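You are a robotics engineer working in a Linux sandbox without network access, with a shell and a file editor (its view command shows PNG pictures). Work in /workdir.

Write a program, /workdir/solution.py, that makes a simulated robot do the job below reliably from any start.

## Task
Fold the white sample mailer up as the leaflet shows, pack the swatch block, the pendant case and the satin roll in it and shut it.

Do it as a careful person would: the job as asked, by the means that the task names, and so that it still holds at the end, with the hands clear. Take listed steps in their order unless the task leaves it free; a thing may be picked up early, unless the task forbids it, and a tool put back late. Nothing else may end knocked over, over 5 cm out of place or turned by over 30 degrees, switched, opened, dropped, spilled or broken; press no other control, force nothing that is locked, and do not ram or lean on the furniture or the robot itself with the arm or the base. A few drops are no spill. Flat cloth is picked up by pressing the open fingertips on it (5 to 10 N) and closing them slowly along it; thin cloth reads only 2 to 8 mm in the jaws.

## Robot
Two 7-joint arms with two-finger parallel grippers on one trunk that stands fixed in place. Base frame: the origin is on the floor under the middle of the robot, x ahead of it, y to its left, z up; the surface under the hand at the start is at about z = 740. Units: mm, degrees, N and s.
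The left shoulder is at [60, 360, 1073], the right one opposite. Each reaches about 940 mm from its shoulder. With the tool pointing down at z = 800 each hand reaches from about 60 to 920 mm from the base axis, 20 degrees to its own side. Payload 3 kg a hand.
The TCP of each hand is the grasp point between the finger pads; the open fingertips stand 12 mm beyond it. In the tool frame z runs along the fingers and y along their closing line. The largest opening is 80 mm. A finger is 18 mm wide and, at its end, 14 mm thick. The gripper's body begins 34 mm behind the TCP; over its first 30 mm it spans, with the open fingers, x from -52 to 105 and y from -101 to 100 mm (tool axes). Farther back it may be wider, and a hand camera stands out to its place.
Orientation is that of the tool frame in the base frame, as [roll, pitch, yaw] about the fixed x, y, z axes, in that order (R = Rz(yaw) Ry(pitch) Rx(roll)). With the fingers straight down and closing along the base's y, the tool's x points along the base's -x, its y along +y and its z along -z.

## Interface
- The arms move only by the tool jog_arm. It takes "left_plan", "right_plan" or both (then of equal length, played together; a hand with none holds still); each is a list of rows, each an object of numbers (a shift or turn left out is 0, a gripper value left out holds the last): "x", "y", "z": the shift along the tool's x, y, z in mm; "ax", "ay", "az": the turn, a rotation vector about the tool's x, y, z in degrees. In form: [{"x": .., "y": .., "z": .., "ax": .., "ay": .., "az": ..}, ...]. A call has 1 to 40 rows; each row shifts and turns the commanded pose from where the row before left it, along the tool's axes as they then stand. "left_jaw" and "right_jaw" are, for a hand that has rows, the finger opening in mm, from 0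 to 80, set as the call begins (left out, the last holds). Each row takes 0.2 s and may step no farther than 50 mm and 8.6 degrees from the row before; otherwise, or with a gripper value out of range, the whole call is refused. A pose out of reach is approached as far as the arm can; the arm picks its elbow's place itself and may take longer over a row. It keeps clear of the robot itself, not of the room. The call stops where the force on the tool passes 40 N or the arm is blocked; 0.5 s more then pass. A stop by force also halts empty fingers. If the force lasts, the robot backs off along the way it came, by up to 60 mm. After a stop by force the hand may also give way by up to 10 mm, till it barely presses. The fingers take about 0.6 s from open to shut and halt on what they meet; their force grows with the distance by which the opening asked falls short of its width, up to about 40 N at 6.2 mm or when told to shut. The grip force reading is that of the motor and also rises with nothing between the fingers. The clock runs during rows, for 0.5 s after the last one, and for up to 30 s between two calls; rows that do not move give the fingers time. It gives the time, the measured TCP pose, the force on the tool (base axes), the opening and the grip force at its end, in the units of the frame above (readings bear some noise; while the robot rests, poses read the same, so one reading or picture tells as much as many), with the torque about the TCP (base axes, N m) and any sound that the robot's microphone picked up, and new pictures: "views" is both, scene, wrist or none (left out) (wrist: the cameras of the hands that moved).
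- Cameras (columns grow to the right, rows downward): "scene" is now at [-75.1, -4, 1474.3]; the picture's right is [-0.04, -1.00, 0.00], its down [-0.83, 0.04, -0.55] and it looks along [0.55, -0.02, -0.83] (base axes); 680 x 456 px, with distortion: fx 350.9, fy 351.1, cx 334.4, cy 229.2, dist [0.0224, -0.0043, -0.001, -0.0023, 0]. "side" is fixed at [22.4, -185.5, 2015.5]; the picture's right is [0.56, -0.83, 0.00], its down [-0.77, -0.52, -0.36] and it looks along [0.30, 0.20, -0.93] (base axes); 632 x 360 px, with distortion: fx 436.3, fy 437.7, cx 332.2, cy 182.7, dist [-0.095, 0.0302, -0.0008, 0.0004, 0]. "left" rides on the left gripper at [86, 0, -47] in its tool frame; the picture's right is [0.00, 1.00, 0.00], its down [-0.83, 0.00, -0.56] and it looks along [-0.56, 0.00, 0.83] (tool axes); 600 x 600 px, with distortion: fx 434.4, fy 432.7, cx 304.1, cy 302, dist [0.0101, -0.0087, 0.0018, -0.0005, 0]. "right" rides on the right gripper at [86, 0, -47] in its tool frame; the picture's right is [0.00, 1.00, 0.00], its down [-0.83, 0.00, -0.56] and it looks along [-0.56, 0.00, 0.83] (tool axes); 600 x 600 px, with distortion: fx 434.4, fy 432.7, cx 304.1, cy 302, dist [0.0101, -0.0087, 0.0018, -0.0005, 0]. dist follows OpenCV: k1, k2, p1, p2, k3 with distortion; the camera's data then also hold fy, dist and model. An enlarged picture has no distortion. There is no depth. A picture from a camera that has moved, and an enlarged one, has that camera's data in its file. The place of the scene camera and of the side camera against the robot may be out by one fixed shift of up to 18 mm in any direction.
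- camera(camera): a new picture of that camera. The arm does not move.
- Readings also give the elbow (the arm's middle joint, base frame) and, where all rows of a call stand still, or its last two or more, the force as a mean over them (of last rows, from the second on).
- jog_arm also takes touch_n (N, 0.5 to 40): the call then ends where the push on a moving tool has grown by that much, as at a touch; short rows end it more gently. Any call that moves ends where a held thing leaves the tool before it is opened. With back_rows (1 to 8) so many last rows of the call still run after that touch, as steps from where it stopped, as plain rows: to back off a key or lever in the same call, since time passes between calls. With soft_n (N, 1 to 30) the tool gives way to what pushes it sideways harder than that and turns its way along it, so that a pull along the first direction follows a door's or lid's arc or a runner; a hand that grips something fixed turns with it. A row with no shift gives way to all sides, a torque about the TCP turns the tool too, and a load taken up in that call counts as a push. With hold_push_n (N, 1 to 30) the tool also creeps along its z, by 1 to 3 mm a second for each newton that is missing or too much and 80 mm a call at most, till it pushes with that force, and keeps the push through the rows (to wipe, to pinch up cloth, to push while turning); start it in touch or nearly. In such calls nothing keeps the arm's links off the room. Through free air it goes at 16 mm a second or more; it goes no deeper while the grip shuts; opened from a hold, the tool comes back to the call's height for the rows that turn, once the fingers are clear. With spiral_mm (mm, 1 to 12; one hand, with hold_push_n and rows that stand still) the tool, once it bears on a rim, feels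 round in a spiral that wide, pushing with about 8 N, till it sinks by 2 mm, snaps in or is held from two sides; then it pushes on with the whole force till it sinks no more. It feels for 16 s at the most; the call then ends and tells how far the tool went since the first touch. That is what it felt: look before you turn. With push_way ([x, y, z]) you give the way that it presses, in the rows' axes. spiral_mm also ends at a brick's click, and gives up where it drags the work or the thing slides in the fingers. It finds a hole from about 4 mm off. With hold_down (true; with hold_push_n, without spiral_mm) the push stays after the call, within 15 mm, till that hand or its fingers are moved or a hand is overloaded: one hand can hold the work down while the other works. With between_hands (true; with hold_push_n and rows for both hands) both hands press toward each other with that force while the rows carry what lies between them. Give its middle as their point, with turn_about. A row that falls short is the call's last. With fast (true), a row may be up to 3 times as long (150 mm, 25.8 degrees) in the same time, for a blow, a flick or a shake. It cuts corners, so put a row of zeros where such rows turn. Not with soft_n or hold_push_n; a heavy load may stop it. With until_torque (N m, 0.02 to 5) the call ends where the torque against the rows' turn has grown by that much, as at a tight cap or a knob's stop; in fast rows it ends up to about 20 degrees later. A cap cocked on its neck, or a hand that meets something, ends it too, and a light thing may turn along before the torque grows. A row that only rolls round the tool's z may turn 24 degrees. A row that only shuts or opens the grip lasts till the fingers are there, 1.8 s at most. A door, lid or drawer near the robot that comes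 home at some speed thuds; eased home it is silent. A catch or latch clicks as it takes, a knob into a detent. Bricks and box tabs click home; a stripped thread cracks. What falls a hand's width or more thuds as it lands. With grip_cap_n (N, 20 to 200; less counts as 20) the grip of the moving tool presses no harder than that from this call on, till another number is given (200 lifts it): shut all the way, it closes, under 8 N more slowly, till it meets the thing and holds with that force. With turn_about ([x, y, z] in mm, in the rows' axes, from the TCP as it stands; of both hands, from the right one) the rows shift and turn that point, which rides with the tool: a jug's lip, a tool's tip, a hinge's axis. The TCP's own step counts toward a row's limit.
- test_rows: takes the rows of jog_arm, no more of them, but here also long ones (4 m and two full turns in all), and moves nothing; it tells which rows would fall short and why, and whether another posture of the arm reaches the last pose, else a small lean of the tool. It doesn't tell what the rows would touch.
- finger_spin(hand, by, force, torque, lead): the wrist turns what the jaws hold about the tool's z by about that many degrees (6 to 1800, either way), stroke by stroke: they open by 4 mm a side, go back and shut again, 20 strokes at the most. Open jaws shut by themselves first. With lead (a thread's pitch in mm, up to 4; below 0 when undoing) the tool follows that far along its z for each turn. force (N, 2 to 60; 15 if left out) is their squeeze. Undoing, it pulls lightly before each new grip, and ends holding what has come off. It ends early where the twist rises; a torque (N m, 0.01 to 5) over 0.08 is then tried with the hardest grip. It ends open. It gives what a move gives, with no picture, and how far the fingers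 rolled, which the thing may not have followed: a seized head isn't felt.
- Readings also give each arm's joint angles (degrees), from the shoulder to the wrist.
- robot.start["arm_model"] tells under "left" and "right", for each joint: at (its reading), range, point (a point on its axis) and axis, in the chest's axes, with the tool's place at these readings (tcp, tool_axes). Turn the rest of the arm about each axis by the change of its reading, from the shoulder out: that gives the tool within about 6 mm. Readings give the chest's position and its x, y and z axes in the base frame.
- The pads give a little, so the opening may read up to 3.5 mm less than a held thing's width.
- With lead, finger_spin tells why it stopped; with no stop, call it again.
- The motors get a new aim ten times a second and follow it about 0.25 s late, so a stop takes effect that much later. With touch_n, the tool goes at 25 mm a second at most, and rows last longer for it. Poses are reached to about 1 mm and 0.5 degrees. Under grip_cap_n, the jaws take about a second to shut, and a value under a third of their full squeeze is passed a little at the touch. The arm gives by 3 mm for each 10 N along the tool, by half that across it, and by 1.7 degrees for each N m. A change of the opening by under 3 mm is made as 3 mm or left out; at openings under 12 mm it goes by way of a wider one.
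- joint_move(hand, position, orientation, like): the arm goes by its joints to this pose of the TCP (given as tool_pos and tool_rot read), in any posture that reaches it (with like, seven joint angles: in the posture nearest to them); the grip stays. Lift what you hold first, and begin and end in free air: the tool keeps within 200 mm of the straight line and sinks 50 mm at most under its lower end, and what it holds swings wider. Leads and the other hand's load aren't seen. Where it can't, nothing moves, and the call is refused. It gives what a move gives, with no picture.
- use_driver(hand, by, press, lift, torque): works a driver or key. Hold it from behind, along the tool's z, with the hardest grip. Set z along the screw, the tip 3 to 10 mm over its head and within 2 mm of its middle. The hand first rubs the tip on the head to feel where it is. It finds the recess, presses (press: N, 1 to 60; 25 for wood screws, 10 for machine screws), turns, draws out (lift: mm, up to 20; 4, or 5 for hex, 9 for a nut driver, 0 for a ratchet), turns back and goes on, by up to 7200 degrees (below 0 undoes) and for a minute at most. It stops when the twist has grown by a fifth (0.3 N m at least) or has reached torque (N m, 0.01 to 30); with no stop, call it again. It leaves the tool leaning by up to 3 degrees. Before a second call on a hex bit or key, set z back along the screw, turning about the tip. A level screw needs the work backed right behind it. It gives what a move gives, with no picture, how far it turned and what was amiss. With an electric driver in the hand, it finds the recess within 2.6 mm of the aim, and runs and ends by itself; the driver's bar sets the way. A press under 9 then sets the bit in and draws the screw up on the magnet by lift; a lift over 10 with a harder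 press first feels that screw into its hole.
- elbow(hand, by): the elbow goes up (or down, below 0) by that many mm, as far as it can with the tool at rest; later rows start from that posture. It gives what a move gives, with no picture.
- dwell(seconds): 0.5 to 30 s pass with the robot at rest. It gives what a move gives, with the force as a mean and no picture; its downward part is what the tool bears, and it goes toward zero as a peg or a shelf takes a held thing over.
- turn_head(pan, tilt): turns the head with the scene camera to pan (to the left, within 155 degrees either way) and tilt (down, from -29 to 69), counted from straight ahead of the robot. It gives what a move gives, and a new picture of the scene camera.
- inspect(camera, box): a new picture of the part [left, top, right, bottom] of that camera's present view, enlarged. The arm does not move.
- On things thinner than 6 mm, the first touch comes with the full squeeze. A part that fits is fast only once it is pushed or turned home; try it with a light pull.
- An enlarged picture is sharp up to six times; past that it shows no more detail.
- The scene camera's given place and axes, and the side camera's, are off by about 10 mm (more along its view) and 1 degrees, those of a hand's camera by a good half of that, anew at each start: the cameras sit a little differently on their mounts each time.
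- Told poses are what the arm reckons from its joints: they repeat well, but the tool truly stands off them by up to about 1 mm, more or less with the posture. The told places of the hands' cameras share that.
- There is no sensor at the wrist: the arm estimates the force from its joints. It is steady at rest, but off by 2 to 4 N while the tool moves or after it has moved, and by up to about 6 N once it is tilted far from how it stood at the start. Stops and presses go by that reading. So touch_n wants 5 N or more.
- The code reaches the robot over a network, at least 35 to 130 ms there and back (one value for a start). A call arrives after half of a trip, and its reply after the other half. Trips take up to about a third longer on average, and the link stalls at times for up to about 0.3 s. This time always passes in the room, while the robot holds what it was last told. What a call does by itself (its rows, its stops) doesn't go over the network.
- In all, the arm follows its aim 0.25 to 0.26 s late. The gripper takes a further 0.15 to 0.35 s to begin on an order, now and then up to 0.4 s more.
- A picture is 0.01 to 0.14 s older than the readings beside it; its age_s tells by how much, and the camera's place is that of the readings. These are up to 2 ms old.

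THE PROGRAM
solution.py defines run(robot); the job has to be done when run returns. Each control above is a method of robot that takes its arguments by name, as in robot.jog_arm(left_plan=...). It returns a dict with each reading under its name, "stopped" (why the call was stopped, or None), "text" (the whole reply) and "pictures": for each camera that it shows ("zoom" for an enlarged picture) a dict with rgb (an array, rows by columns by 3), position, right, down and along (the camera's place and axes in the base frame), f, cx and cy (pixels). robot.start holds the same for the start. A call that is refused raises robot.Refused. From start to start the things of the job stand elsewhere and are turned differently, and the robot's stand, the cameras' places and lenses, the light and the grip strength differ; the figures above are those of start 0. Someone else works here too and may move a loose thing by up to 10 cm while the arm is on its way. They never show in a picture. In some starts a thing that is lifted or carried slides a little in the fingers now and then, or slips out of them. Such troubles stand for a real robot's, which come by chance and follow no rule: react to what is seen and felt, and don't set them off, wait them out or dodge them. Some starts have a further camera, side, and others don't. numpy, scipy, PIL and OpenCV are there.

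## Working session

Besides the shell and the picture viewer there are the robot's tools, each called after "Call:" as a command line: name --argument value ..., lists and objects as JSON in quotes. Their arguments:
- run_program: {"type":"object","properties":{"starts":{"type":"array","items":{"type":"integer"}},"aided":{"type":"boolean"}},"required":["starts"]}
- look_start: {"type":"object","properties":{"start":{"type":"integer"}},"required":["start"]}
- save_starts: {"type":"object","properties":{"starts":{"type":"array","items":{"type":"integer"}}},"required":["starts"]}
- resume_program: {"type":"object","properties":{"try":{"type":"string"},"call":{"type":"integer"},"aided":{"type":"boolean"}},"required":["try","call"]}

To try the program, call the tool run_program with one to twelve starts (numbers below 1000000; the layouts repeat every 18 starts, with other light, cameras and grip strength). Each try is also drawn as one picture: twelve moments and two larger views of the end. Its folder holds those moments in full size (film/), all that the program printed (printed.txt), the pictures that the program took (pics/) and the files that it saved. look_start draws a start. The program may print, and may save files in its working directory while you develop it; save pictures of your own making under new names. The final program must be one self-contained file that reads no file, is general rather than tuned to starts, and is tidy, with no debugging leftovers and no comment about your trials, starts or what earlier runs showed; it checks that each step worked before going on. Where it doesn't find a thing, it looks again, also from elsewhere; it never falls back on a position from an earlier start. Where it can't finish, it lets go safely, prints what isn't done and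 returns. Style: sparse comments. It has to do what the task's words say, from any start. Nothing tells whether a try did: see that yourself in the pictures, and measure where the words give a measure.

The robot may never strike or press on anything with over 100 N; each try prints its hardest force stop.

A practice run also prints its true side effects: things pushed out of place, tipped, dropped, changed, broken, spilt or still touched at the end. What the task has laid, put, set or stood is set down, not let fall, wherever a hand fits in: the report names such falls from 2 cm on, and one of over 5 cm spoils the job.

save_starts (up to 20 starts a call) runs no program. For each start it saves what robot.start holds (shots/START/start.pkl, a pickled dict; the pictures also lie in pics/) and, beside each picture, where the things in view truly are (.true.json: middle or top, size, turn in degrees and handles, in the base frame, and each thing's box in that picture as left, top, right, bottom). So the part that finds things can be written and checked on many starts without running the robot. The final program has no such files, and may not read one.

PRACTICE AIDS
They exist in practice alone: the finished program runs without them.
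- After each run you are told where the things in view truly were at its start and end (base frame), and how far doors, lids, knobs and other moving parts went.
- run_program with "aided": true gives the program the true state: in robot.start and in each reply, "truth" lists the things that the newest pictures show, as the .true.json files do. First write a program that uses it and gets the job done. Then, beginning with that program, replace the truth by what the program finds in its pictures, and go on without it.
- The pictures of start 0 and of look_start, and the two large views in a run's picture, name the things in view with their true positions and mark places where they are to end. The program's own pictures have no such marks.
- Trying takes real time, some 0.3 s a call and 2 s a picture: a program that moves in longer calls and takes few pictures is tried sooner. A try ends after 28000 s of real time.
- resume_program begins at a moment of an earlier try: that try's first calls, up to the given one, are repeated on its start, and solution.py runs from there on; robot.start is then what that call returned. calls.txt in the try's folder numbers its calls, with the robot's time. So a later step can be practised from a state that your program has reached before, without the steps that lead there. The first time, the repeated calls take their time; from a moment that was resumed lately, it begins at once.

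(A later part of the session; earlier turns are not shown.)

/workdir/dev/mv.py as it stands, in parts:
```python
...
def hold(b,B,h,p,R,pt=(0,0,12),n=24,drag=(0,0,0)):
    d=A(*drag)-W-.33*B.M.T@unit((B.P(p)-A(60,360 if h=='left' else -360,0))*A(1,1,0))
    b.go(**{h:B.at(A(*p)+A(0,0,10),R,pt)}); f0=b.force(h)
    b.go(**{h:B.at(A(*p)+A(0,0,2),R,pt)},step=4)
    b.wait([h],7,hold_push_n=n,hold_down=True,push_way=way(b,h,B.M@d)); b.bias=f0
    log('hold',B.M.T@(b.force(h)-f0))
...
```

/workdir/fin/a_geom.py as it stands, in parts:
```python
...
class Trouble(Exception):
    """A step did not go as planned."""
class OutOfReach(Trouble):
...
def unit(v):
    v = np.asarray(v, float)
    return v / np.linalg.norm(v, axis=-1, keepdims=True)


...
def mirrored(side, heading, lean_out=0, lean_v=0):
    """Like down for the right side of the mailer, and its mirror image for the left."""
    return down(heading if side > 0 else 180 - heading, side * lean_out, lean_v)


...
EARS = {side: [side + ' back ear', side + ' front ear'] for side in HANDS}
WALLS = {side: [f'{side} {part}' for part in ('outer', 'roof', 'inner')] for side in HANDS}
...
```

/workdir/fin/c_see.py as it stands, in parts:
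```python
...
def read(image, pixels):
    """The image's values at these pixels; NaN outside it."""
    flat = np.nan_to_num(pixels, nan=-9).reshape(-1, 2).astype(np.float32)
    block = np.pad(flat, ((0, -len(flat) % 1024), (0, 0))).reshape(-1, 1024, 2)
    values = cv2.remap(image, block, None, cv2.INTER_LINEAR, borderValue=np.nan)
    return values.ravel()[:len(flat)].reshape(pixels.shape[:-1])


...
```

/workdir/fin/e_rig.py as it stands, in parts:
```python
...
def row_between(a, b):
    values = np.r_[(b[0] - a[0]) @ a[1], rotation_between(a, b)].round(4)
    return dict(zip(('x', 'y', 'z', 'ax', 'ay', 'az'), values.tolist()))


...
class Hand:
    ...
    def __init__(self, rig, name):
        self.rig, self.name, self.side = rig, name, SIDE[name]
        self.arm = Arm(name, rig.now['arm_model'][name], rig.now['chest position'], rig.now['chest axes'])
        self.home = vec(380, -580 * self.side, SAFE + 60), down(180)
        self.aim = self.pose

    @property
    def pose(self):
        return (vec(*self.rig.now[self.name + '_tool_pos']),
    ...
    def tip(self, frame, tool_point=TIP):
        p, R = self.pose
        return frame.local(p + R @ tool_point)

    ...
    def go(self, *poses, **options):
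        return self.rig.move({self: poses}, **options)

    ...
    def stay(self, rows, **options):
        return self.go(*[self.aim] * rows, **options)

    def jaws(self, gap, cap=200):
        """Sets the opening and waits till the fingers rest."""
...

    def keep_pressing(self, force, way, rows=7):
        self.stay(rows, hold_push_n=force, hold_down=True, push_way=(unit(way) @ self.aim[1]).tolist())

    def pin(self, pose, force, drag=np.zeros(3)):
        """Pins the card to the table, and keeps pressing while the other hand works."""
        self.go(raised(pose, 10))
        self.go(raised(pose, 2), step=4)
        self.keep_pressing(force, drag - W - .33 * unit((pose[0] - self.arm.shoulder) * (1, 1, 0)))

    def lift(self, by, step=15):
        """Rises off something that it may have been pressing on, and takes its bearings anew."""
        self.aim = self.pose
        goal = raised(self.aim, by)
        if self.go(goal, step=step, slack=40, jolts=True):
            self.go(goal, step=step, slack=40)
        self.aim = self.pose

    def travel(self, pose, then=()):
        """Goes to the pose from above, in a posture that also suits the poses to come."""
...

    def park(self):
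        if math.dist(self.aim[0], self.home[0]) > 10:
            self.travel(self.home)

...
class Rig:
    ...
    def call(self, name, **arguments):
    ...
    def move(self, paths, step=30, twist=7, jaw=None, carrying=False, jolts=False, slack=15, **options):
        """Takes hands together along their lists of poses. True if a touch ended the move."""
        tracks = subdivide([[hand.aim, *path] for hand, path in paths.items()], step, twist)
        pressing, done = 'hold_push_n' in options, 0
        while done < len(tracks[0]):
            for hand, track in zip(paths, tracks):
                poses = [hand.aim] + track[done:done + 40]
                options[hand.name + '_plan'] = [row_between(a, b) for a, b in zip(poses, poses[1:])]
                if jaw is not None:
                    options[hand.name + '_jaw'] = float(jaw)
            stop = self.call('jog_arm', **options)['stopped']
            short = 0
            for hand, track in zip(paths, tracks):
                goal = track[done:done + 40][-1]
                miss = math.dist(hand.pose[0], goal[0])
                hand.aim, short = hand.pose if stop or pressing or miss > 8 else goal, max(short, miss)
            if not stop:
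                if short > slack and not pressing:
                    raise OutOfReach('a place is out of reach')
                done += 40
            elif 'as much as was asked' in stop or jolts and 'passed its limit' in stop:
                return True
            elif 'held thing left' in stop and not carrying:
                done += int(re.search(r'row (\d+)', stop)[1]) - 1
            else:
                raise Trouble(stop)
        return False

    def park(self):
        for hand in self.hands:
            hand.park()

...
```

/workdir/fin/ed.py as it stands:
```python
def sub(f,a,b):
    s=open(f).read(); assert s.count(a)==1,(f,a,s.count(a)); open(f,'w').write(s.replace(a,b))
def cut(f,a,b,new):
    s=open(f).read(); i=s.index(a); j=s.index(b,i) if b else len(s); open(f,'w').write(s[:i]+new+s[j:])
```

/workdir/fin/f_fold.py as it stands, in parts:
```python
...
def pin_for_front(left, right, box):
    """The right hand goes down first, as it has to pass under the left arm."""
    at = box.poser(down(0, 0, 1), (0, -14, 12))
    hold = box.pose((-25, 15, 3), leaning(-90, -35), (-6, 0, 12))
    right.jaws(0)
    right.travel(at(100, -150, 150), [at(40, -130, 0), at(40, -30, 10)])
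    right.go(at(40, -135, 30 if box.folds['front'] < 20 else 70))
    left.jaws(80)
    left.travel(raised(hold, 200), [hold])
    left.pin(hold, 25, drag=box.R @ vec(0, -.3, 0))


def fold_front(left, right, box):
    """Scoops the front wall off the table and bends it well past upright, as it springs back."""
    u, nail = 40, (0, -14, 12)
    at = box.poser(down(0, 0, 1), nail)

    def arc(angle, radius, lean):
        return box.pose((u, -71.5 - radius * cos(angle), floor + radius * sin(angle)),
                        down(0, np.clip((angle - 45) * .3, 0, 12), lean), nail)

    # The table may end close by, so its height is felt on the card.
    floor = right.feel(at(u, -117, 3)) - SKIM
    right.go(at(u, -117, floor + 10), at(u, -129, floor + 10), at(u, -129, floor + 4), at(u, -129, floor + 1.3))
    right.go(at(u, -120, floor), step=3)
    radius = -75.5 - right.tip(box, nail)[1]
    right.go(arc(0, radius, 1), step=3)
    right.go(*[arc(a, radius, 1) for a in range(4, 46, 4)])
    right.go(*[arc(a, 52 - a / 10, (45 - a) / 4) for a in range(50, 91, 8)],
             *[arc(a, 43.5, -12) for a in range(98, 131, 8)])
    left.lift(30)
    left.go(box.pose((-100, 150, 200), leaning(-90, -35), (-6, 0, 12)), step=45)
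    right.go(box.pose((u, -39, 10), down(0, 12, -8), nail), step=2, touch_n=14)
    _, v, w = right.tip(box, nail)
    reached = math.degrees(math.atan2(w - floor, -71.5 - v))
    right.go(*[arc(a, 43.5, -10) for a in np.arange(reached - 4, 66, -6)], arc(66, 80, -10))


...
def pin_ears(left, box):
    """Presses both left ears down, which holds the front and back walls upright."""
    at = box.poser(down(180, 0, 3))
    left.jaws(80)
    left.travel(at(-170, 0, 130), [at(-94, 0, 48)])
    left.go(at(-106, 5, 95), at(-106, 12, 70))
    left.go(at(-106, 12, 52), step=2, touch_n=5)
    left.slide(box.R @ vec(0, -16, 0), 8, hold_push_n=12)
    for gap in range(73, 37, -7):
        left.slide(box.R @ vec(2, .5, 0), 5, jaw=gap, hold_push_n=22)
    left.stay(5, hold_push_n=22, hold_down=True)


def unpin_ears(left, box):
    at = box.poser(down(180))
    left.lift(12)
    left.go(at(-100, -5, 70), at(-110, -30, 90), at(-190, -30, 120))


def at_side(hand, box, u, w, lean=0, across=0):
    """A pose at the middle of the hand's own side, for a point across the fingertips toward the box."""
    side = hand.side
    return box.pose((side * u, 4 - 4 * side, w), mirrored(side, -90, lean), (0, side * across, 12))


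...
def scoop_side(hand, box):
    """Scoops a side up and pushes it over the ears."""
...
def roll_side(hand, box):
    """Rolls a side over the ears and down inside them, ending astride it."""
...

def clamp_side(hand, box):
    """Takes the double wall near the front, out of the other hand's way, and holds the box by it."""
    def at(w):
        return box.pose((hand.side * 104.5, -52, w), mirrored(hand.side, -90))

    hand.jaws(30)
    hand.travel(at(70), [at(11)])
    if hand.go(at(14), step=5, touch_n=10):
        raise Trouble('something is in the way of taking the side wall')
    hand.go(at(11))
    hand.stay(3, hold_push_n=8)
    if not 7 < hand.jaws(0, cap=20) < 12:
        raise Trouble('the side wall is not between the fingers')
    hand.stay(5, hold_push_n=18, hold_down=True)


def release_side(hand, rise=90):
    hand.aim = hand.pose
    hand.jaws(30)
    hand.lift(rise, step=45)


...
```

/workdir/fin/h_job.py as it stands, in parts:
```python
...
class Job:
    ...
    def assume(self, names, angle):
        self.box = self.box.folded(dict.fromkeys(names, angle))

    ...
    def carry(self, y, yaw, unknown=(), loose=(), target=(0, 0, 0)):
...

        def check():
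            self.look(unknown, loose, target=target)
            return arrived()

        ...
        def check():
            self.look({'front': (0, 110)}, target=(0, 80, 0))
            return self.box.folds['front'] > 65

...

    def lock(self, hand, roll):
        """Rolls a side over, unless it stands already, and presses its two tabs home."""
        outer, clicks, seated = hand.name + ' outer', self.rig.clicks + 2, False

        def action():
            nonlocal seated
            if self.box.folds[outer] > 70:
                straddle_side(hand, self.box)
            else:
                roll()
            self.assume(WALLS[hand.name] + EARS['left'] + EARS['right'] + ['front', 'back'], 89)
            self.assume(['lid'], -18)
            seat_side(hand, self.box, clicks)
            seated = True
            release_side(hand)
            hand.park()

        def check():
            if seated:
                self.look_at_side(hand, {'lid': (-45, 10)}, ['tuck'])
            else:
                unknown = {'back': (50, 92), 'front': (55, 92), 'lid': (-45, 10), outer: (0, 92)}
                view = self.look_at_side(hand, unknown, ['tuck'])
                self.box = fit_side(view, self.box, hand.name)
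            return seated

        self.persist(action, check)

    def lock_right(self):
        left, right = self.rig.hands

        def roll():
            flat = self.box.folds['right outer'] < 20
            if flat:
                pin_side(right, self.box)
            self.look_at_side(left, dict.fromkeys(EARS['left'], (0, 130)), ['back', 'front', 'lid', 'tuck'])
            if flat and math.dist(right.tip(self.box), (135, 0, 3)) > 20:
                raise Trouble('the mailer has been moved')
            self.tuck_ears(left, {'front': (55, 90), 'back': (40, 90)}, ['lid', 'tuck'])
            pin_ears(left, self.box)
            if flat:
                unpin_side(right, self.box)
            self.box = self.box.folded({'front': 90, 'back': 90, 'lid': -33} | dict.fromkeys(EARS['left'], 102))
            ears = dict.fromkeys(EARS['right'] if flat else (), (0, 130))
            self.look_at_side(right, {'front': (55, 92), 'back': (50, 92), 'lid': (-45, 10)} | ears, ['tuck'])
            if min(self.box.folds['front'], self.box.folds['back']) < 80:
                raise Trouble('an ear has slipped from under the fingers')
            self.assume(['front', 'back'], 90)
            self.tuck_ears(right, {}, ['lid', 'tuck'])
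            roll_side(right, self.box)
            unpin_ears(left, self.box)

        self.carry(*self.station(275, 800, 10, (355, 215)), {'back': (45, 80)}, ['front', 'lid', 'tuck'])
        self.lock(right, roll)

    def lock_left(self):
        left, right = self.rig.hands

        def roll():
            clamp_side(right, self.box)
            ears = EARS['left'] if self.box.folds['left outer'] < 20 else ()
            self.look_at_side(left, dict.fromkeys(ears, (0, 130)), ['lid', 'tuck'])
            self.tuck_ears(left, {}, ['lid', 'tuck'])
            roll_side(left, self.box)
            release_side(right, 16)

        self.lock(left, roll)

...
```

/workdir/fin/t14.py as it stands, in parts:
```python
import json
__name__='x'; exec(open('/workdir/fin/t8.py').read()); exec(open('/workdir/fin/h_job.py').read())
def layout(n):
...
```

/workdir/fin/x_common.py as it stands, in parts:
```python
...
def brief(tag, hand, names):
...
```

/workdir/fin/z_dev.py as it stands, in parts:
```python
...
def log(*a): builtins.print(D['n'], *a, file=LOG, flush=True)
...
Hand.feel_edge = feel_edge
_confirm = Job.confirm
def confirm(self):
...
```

```bash
cd /workdir/fin; python3 - <<'E'
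exec(open('ed.py').read())
sub('e_rig.py','''        self.aim = self.pose

    @property
    def pose''','''        self.aim, self.hold = self.pose, None

    @property
    def pose''')
sub('e_rig.py','''    def keep_pressing(self, force, way, rows=7):
        self.stay(rows, hold_push_n=force, hold_down=True, push_way=(unit(way) @ self.aim[1]).tolist())
''','''    def keep_pressing(self, force, way=-W, rows=7):
        self.stay(rows, hold_push_n=force, hold_down=True, push_way=(unit(way) @ self.aim[1]).tolist())
        self.hold = force, way
''')
cut('e_rig.py','''        pressing, done = 'hold_push_n' in options, 0''','    def park(self):\n        for hand','''        pressing, done, renewals = 'hold_push_n' in options, 0, 0
        for hand in paths:
            hand.hold = None
        while done < len(tracks[0]):
            for hand, track in zip(paths, tracks):
                poses = [hand.aim] + track[done:done + 40]
                options[hand.name + '_plan'] = [row_between(a, b) for a, b in zip(poses, poses[1:])]
                if jaw is not None:
                    options[hand.name + '_jaw'] = float(jaw)
            stop = self.call('jog_arm', **options)['stopped']
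            short = 0
            for hand, track in zip(paths, tracks):
                goal = track[done:done + 40][-1]
                miss = math.dist(hand.pose[0], goal[0])
                hand.aim, short = hand.pose if stop or pressing or miss > 8 else goal, max(short, miss)
            if not stop:
                if short > slack and not pressing:
                    raise OutOfReach('a place is out of reach')
                done += 40
                continue
            overload, row = 'passed its limit' in stop, re.search(r'row (\\d+)', stop)
            holder = next((hand for hand in self.hands if hand.hold and overload), None)
            jolted = holder and f'{holder.name} hand' in stop and renewals < 3
            if holder:
                # An overload of either hand ends a hold.
                holder.aim, renewals = holder.pose, renewals + 1
                holder.keep_pressing(*holder.hold)
            if row and (jolted or 'held thing left' in stop and not carrying):
                done += int(row[1]) - 1
            elif 'as much as was asked' in stop or overload and jolts:
                return True
            else:
                raise Trouble(stop)
        return False

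''')
sub('f_fold.py','left.stay(5, hold_push_n=22, hold_down=True)','left.keep_pressing(22, left.aim[1][:, 2], rows=5)')
sub('f_fold.py','hand.stay(5, hold_push_n=18, hold_down=True)','hand.keep_pressing(18, rows=5)')
sub('f_fold.py','left.pin(hold, 25, drag','left.pin(hold, 21, drag')
sub('f_fold.py',"radius = -75.5 - right.tip","radius = -75 - right.tip")
E
cp x_common.py x1.py; cat >> x1.py <<'E'
def run(robot):
    j=Job(robot); hand=j.right; box=j.box; j.left.hold=(22,-W)
    def B(t): brief(f'{t} gap {hand.gap}', hand, WALLS['right'])
    scoop_side(hand,box)
    hand.go(at_side(hand, box, 74, 43.3, 10, 28), step=5)
    for gap, u, w, lean in ((44, 75, 34.3, 7), (35, 77, 22.3, 3), (28, 83, 16.3, 1), (22, 87.8, 16.3, 0)):
        hand.go(*[at_side(hand, box, u, w, lean, gap / 2)] * 3, jaw=gap, jolts=True); B('roll')
    hand.go(*[at_side(hand, box, 109.8, 16.3, 0, -7)] * 4, jaw=14, jolts=True); B('sq')
    hand.go(*[at_side(hand, box, 109.8, 16.3, 5, -7)] * 2, jolts=True); B('lean')
    hand.go(at_side(hand, box, 104.7, 18), jolts=True); B('back')
    unpin_ears(j.left,box); B('free')
    hand.go(at_side(hand, box, 104.7, 15)); hand.stay(8,jaw=10); B('10')
    hand.stay(8, hold_push_n=22, jolts=True); B('push')
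    hand.stay(5, hold_push_n=30, jolts=True); B('push')
E
./mk run=102_start15 at=roll_side extra=x1.py
```

```text
resume 102_start15 172
```

Call:
resume_program --try "102_start15" --call 172 --aided true

```text
start 15: the program ran to its end; ended at 398 s after 47 calls; force stops 0; side effects: sample mailer right side is still touched; sample mailer right inner is still touched; sample mailer right roll is still touched; picture: runs/108_start15/film.png
truly, at the start (base frame, mm): white sample mailer middle [325.0, 29.0, 741.0], turned -87.0 degrees; swatch block middle [280.0, -282.0, 758.0], turned 98.0 degrees; white sample mailer inside top [329.0, 29.0, 743.0], turned -87.0 degrees; pendant case middle [364.0, -275.0, 758.0], turned 91.0 degrees; satin roll middle [449.0, -268.0, 758.0], turned 95.0 degrees; white sample mailer lid middle [519.0, 39.0, 741.0], turned to 0.0 degrees (shut 90.0, open 0.0); white sample mailer tuck flap middle [612.0, 44.0, 741.0], turned to 0.0 degrees (shut 90.0, open 0.0); white sample mailer right lid wing middle [529.0, -77.0, 741.0], turned to 0.0 degrees (shut 90.0, open 0.0); white sample mailer back wall middle [423.0, 34.0, 741.0], turned to -0.0 degrees (shut 90.0, open 0.0); white sample mailer left lid wing middle [516.0, 156.0, 741.0], turned to 0.0 degrees (shut 90.0, open 0.0); sample board middle [364.0, -275.0, 744.0], turned 95.0 degrees; leaflet middle [788.0, 179.0, 873.0], turned -88.0 degrees; white sample mailer right back ear middle [429.0, -103.0, 741.0], turned to 0.0 degrees (shut 90.0, open 0.0); white sample mailer left back ear middle [414.0, 171.0, 741.0], turned to 0.0 degrees (shut 90.0, open 0.0); white sample mailer right inner wall middle [336.0, -165.0, 741.0], turned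 to 0.0 degrees (shut 90.0, open 0.0); white sample mailer right outer wall middle [332.0, -106.0, 741.0], turned to 0.0 degrees (shut 90.0, open 0.0)
truly, at the end (base frame, mm): white sample mailer middle [429.0, 197.0, 741.0], turned -91.0 degrees; swatch block middle [280.0, -282.0, 758.0], turned 98.0 degrees; white sample mailer inside top [433.0, 197.0, 743.0], turned -91.0 degrees; pendant case middle [364.0, -275.0, 758.0], turned 91.0 degrees; satin roll middle [449.0, -268.0, 758.0], turned 95.0 degrees; white sample mailer right outer wall middle [428.0, 89.0, 768.0], turned to 89.6 degrees (shut 90.0, open 0.0); white sample mailer right inner wall middle [428.0, 97.0, 771.0], turned to 105.3 degrees (shut 90.0, open 0.0); white sample mailer right wall top middle [428.0, 92.0, 796.0], turned to 70.1 degrees (shut 90.0, open 0.0); white sample mailer right front ear middle [385.0, 92.0, 770.0], turned to 89.8 degrees (shut 90.0, open 0.0); white sample mailer right back ear middle [470.0, 92.0, 770.0], turned to 89.8 degrees (shut 90.0, open 0.0); white sample mailer front wall middle [354.0, 198.0, 768.0], turned to 83.9 degrees (shut 90.0, open 0.0); white sample mailer back wall middle [503.0, 196.0, 768.0], turned to 83.9 degrees (shut 90.0, open 0.0); white sample mailer left front ear middle [387.0, 304.0, 770.0], turned to 86.8 degrees (shut 90.0, open 0.0); white sample mailer left inner wall middle [430.0, 391.0, 742.0], turned to -0.0 degrees (shut 90.0, open 0.0); white sample mailer left wall top middle [430.0, 362.0, 742.0], turned to -0.0 degrees (shut 90.0, open 0.0); white sample mailer left outer wall middle [430.0, 332.0, 742.0], turned to 0.1 degrees (shut 90.0, open 0.0)
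truly, parts that move: white sample mailer lid turns from 90 (shut) to 0 (open) degrees: 0 at the start, -35.6 to 0 on the way, -35.6 at the end; white sample mailer tuck flap turns from 90 (shut) to 0 (open) degrees: 0 at the start, 0 to 0 on the way, 0 at the end; white sample mailer right lid wing turns from 90 (shut) to 0 (open) degrees: 0 at the start, 0 to 0.2 on the way, 0.2 at the end; white sample mailer back wall turns from 90 (shut) to 0 (open) degrees: -0 at the start, -0 to 91.5 on the way, 83.9 at the end; white sample mailer left lid wing turns from 90 (shut) to 0 (open) degrees: 0 at the start, 0 to 0.2 on the way, 0.2 at the end; white sample mailer right back ear turns from 90 (shut) to 0 (open) degrees: 0 at the start, 0 to 90.8 on the way, 89.8 at the end; white sample mailer left back ear turns from 90 (shut) to 0 (open) degrees: 0 at the start, 0 to 104.6 on the way, 98.7 at the end; white sample mailer right inner wall turns from 90 (shut) to 0 (open) degrees: 0 at the start, 0 to 105.3 on the way, 105.3 at the end
```

```bash
cd /workdir; W=200 fin/lg 1
```

```text
== runs/108_start15 219 397.9 s camera
183 EDGE -0.0
188 EDGE -0.3
197 roll gap 43.9 [86.6, 81.3, 50.1] m [-0.1  0.4] [-2.0, 1.0, 2.0] tip [95.9, -0.2, 32.1] lag [-0.9, -0.2, 0.5]
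199 roll gap 35.1 [87.7, 86.7, 58.8] m [-0.1  0.4] [-4.0, 2.0, 0.0] tip [93.8, -0.1, 21.1] lag [-0.6, -0.1, -0.3]
201 roll gap 28.6 [88.7, 92.5, 63.9] m [-0.1  0.4] [-5.0, 2.0, -2.0] tip [96.4, -0.1, 15.6] lag [-0.5, -0.2, -0.5]
203 roll gap 23.3 [88.9, 93.3, 67.9] m [-0.1  0.4] [-5.0, 0.0, -2.0] tip [98.3, -0.0, 15.7] lag [-0.4, -0.1, -0.6]
205 sq gap 19.1 [88.7, 83.6, 82.2] m [-0.1  0.4] [-8.0, 1.0, 0.0] tip [100.4, -0.1, 17.4] lag [-2.2, -0.1, 1.1]
207 lean gap 16.4 [88.9, 77.5, 91.6] m [-0.1  0.4] [-5.0, 1.0, 1.0] tip [101.4, 0.2, 17.5] lag [-1.4, 0.2, 0.6]
209 back gap 16.3 [89.0, 76.4, 93.3] m [-0.1  0.4] [-12.0, 1.0, -2.0] tip [102.2, 0.0, 18.1] lag [-2.4, -0.0, 0.1]
209 > unpin_ears left
212 free gap 15.9 [89.1, 75.2, 95.3] m [1.9 1.5] [-1.0, -2.0, 3.0] tip [104.5, 0.5, 18.3] lag [-0.1, 0.5, 0.3]
215 10 gap 13.6 [90.2, 70.2, 102.9] m [1.9 1.5] [-0.0, -2.0, 7.0] tip [104.7, 0.5, 17.4] lag [0.1, 0.5, 2.4]
217 push gap 12.8 [89.6, 70.1, 105.3] m [0.8 2.5] [5.0, -4.0, 22.0] tip [104.2, 1.5, 12.2] lag [0.0, 0.0, 0.0]
219 push gap 12.9 [89.6, 70.1, 105.3] m [0.8 2.5] [8.0, -6.0, 30.0] tip [104.0, 1.6, 12.2] lag [0.0, 0.0, 0.0]
```

```bash
cd /workdir/fin; awk '$1>=195 && $1<=228' ../runs/106_start0/log.txt | cut -c1-170; cp x_common.py x1.py; cat >> x1.py <<'E'
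def run(robot):
    j=Job(robot); hand=j.right; box=j.box; j.left.hold=(22,-W)
    def B(t): brief(f'{t} gap {hand.gap}', hand, WALLS['right']+['front','back'])
    scoop_side(hand,box)
    hand.go(at_side(hand, box, 74, 43.3, 10, 28), step=5)
    for gap, u, w, lean in ((44, 75, 34.3, 7), (35, 77, 22.3, 3), (28, 83, 16.3, 1), (22, 87.8, 16.3, 0)):
        hand.go(*[at_side(hand, box, u, w, lean, gap / 2)] * 3, jaw=gap, jolts=True)
    hand.go(*[at_side(hand, box, 109.8, 16.3, 0, -8)] * 4, jaw=14, jolts=True); B('sq')
    hand.go(*[at_side(hand, box, 109.8, 16.3, 6, -7)] * 2, jolts=True); B('lean')
    hand.go(*[at_side(hand, box, 104.7, 16.3, 4)] * 6, jaw=5, jolts=True); B('pinch')
    unpin_ears(j.left,box); B('free')
    hand.go(at_side(hand, box, 104.7, 15, 0),step=2); B('upright')
    hand.stay(8, hold_push_n=22, jolts=True); B('push')
    p,R=hand.aim
    hand.go((p,box.R@mirrored(1,-90,-3)),(p,box.R@mirrored(1,-90,-3)),(p,box.R@mirrored(1,-90,-3)),hold_push_n=22,jolts=True); B('lean-3')
    hand.stay(8, jaw=15, hold_push_n=22, jolts=True); B('loose')
E
./mk run=102_start15 at=roll_side extra=x1.py
```

```text
208   < pin_ears None ('l', [-95.6, 0.7, 48.7], 37.7)
214 FIT right q0.90 [457. 198.] -90 mv [ 1. -1.] err [-0.1 -1.3] -0.0 F 88/90 B 91/91 lid -36/-37 tuck -3/-1 Rfe 1 Rbe -1
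214 > fold_ears right
228 FIT right q0.82 [457. 199.] -91 mv [-1.  1.] err [-0.7 -0.6] -0.7 lid -34/-38 tuck -3 Rfe 90/89 Rbe 89/88
228 > roll_side right
resume 102_start15 172
```

Call:
resume_program --try "102_start15" --call 172 --aided true

```text
start 15: the program ran to its end; ended at 399 s after 48 calls; force stops 0; side effects: sample mailer right roll is still touched; picture: runs/109_start15/film.png
truly, at the start (base frame, mm): white sample mailer middle [325.0, 29.0, 741.0], turned -87.0 degrees; swatch block middle [280.0, -282.0, 758.0], turned 98.0 degrees; white sample mailer inside top [329.0, 29.0, 743.0], turned -87.0 degrees; pendant case middle [364.0, -275.0, 758.0], turned 91.0 degrees; satin roll middle [449.0, -268.0, 758.0], turned 95.0 degrees; white sample mailer lid middle [519.0, 39.0, 741.0], turned to 0.0 degrees (shut 90.0, open 0.0); white sample mailer tuck flap middle [612.0, 44.0, 741.0], turned to 0.0 degrees (shut 90.0, open 0.0); white sample mailer right lid wing middle [529.0, -77.0, 741.0], turned to 0.0 degrees (shut 90.0, open 0.0); white sample mailer back wall middle [423.0, 34.0, 741.0], turned to -0.0 degrees (shut 90.0, open 0.0); white sample mailer left lid wing middle [516.0, 156.0, 741.0], turned to 0.0 degrees (shut 90.0, open 0.0); sample board middle [364.0, -275.0, 744.0], turned 95.0 degrees; leaflet middle [788.0, 179.0, 873.0], turned -88.0 degrees; white sample mailer right back ear middle [429.0, -103.0, 741.0], turned to 0.0 degrees (shut 90.0, open 0.0); white sample mailer left back ear middle [414.0, 171.0, 741.0], turned to 0.0 degrees (shut 90.0, open 0.0); white sample mailer right inner wall middle [336.0, -165.0, 741.0], turned to 0.0 degrees (shut 90.0, open 0.0); white sample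 mailer right outer wall middle [332.0, -106.0, 741.0], turned to 0.0 degrees (shut 90.0, open 0.0)
truly, at the end (base frame, mm): white sample mailer middle [428.0, 200.0, 741.0], turned -90.0 degrees; swatch block middle [280.0, -282.0, 758.0], turned 98.0 degrees; white sample mailer inside top [432.0, 200.0, 743.0], turned -90.0 degrees; pendant case middle [364.0, -275.0, 758.0], turned 91.0 degrees; satin roll middle [449.0, -268.0, 758.0], turned 95.0 degrees; white sample mailer right inner wall middle [427.0, 99.0, 768.0], turned to 88.2 degrees (shut 90.0, open 0.0); white sample mailer right outer wall middle [427.0, 92.0, 768.0], turned to 90.5 degrees (shut 90.0, open 0.0); white sample mailer right front ear middle [386.0, 96.0, 769.0], turned to 90.5 degrees (shut 90.0, open 0.0); white sample mailer front wall middle [355.0, 201.0, 768.0], turned to 86.4 degrees (shut 90.0, open 0.0); white sample mailer back wall middle [501.0, 200.0, 768.0], turned to 86.3 degrees (shut 90.0, open 0.0); white sample mailer left front ear middle [387.0, 307.0, 769.0], turned to 86.8 degrees (shut 90.0, open 0.0); white sample mailer left inner wall middle [429.0, 394.0, 742.0], turned to -0.0 degrees (shut 90.0, open 0.0); white sample mailer left wall top middle [429.0, 365.0, 742.0], turned to -0.0 degrees (shut 90.0, open 0.0); white sample mailer left outer wall middle [429.0, 335.0, 742.0], turned to 0.2 degrees (shut 90.0, open 0.0); white sample mailer right lid wing middle [528.0, 83.0, 862.0], turned to 0.2 degrees (shut 90.0, open 0.0); white sample mailer left back ear middle [470.0, 307.0, 769.0], turned to 86.1 degrees (shut 90.0, open 0.0)
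truly, parts that move: white sample mailer lid turns from 90 (shut) to 0 (open) degrees: 0 at the start, -35.6 to 0 on the way, -35.6 at the end; white sample mailer tuck flap turns from 90 (shut) to 0 (open) degrees: 0 at the start, 0 to 0 on the way, 0 at the end; white sample mailer right lid wing turns from 90 (shut) to 0 (open) degrees: 0 at the start, 0 to 0.2 on the way, 0.2 at the end; white sample mailer back wall turns from 90 (shut) to 0 (open) degrees: -0 at the start, -0 to 91.6 on the way, 86.3 at the end; white sample mailer left lid wing turns from 90 (shut) to 0 (open) degrees: 0 at the start, 0 to 0.2 on the way, 0.2 at the end; white sample mailer right back ear turns from 90 (shut) to 0 (open) degrees: 0 at the start, 0 to 90.7 on the way, 90.7 at the end; white sample mailer left back ear turns from 90 (shut) to 0 (open) degrees: 0 at the start, 0 to 105.1 on the way, 86.1 at the end; white sample mailer right inner wall turns from 90 (shut) to 0 (open) degrees: 0 at the start, 0 to 110.6 on the way, 88.2 at the end
```

```bash
cd /workdir; W=200 fin/lg 1
```

```text
== runs/109_start15 220 398.6 s camera
183 EDGE -0.0
188 EDGE -0.4
203 sq gap 15.8 [89.5, 73.9, 97.0, 91.4, 91.5] m [-0.   0.4] [-1.0, -2.0, -2.0] tip [101.5, -0.5, 16.1] lag [-0.2, -0.5, -0.2]
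205 lean gap 14.8 [89.2, 73.2, 98.7, 91.4, 91.5] m [-0.   1.4] [-4.0, -1.0, -1.0] tip [102.1, 0.2, 16.5] lag [-0.7, 0.2, -0.6]
207 pinch gap 9.9 [90.0, 69.5, 110.6, 91.4, 91.6] m [-0.   1.4] [-4.0, -1.0, 1.0] tip [104.0, 0.3, 16.5] lag [-0.8, 0.3, 0.2]
207 > unpin_ears left
210 free gap 9.3 [89.9, 70.9, 109.2, 91.1, 84.1] m [-1.   1.4] [-1.0, -1.0, 2.0] tip [104.2, 0.2, 16.3] lag [-0.6, 0.2, 0.0]
212 upright gap 9.2 [89.9, 71.0, 109.1, 90.7, 84.1] m [-1.   1.4] [-1.0, 0.0, 5.0] tip [103.5, 0.2, 16.3] lag [-1.1, 0.2, 1.3]
214 push gap 9.3 [89.8, 75.4, 104.9, 85.1, 84.3] m [-2.   1.4] [3.0, -4.0, 22.0] tip [102.8, 0.5, 11.7] lag [0.0, 0.0, 0.0]
215 HEARD click, click
216 lean-3 gap 9.5 [90.5, 79.4, 101.0, 84.6, 84.6] m [-2.   1.4] [2.0, -5.0, 23.0] tip [103.1, 0.5, 11.3] lag [0.0, 0.0, 0.0]
220 loose gap 15.5 [90.5, None, 88.2, 86.4, 86.3] m [-2.   1.4] [2.0, -5.0, 22.0] tip [102.9, 0.8, 10.0] lag [0.0, 0.0, 0.0]
```

```bash
cd /workdir/fin; python3 - <<'E'
exec(open('ed.py').read())
cut('f_fold.py','    for gap, u, w, lean in ((44, 75','def clamp_side','''    for gap, u, w, lean in ((44, 75, 34.3, 7), (35, 77, 22.3, 3), (28, 83, 16.3, 1), (22, 87.8, 16.3, 0)):
        hand.go(*[at_side(hand, box, u, w, lean, gap / 2)] * 3, jaw=gap, jolts=True)


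def straddle_side(hand, box):
    hand.jaws(34)
    hand.travel(at_side(hand, box, 102, 80), [at_side(hand, box, 102, 12)])
    if hand.go(at_side(hand, box, 102, 20), step=5, touch_n=10):
        raise Trouble('something is in the way of taking the side wall')


def seat_side(hand, box, clicks):
    """Pinches the double wall. Leaning out lifts the tabs toward their slots, leaning in drives them home."""
    for force in (22, 26, 22, 28, 28):
        for gap, u, lean in ((14, 101.8, 0), (5, 104.7, 2)):
            hand.go(*[at_side(hand, box, u, 16.3, lean)] * 5, jaw=gap, jolts=True)
            hand.go(*[at_side(hand, box, u, 16.3, 5)] * 2, jolts=True)
        hand.go(at_side(hand, box, 104.7, 15), jolts=True)
        if hand.gap < 7.5:
            raise Trouble(f'the {hand.name} side is not between the fingers')
        if hand.gap < 11:
            hand.stay(8, hold_push_n=force, jolts=True)
            hand.go(*[(hand.aim[0], at_side(hand, box, 0, 0, -3)[1])] * 3, hold_push_n=force, jolts=True)
            hand.stay(8, jaw=15, hold_push_n=force, jolts=True)
            hand.stay(4, hold_push_n=28, jolts=True)
            if hand.rig.clicks >= clicks or hand.tip(box)[2] < 10.3:
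                return
            hand.lift(13)
    raise Trouble(f'the tabs of the {hand.name} side do not go home')


''')
cut('f_fold.py','def release_side','# -----','''def release_side(hand):
    if hand.gap > 6:
        hand.jaws(80)
    hand.lift(90, step=45)
    hand.park()


''')
cut('h_job.py','    def lock(self, hand, roll):','        def check():','''    def lock(self, hand, prepare, let_go):
        """Rolls a side over, unless it stands already, and presses its two tabs home."""
        outer, clicks, seated = hand.name + ' outer', self.rig.clicks + 2, False

        def action():
            nonlocal seated
            standing = self.box.folds[outer] > 70
            if not standing:
                prepare()
            try:
                (straddle_side if standing else roll_side)(hand, self.box)
                self.assume(WALLS[hand.name] + EARS['left'] + EARS['right'] + ['front', 'back'], 89)
                self.assume(['lid'], -18)
                seat_side(hand, self.box, clicks)
                seated = True
            finally:
                release_side(hand)
                if not standing:
                    let_go()

''')
sub('h_job.py','''        def roll():
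            flat''','''        def prepare():
            flat''')
sub('h_job.py','''            roll_side(right, self.box)
            unpin_ears(left, self.box)
''','')
sub('h_job.py','self.lock(right, roll)','self.lock(right, prepare, lambda: unpin_ears(left, self.box))')
sub('h_job.py','''        def roll():
            clamp''','''        def prepare():
            clamp''')
sub('h_job.py','''            roll_side(left, self.box)
            release_side(right, 16)
''','')
sub('h_job.py','self.lock(left, roll)','self.lock(left, prepare, lambda: release_side(right))')
sub('z_dev.py',"_confirm = Job.confirm","""_seat = seat_side
def seat_side(hand, box, clicks):
    go = hand.go; T = []
    def g(*p, **k):
        r = go(*p, **k); t = hand.tip(box); T.append('%s%.1f/%.1f/%.1f' % ('!' * r, hand.gap, abs(t[0]), t[2])); return r
    hand.go = g
    try: _seat(hand, box, clicks)
    finally: del hand.go; log('SEAT', *T)
_confirm = Job.confirm""")
E
./mk last=lock_left
```

```text
(no output)
```

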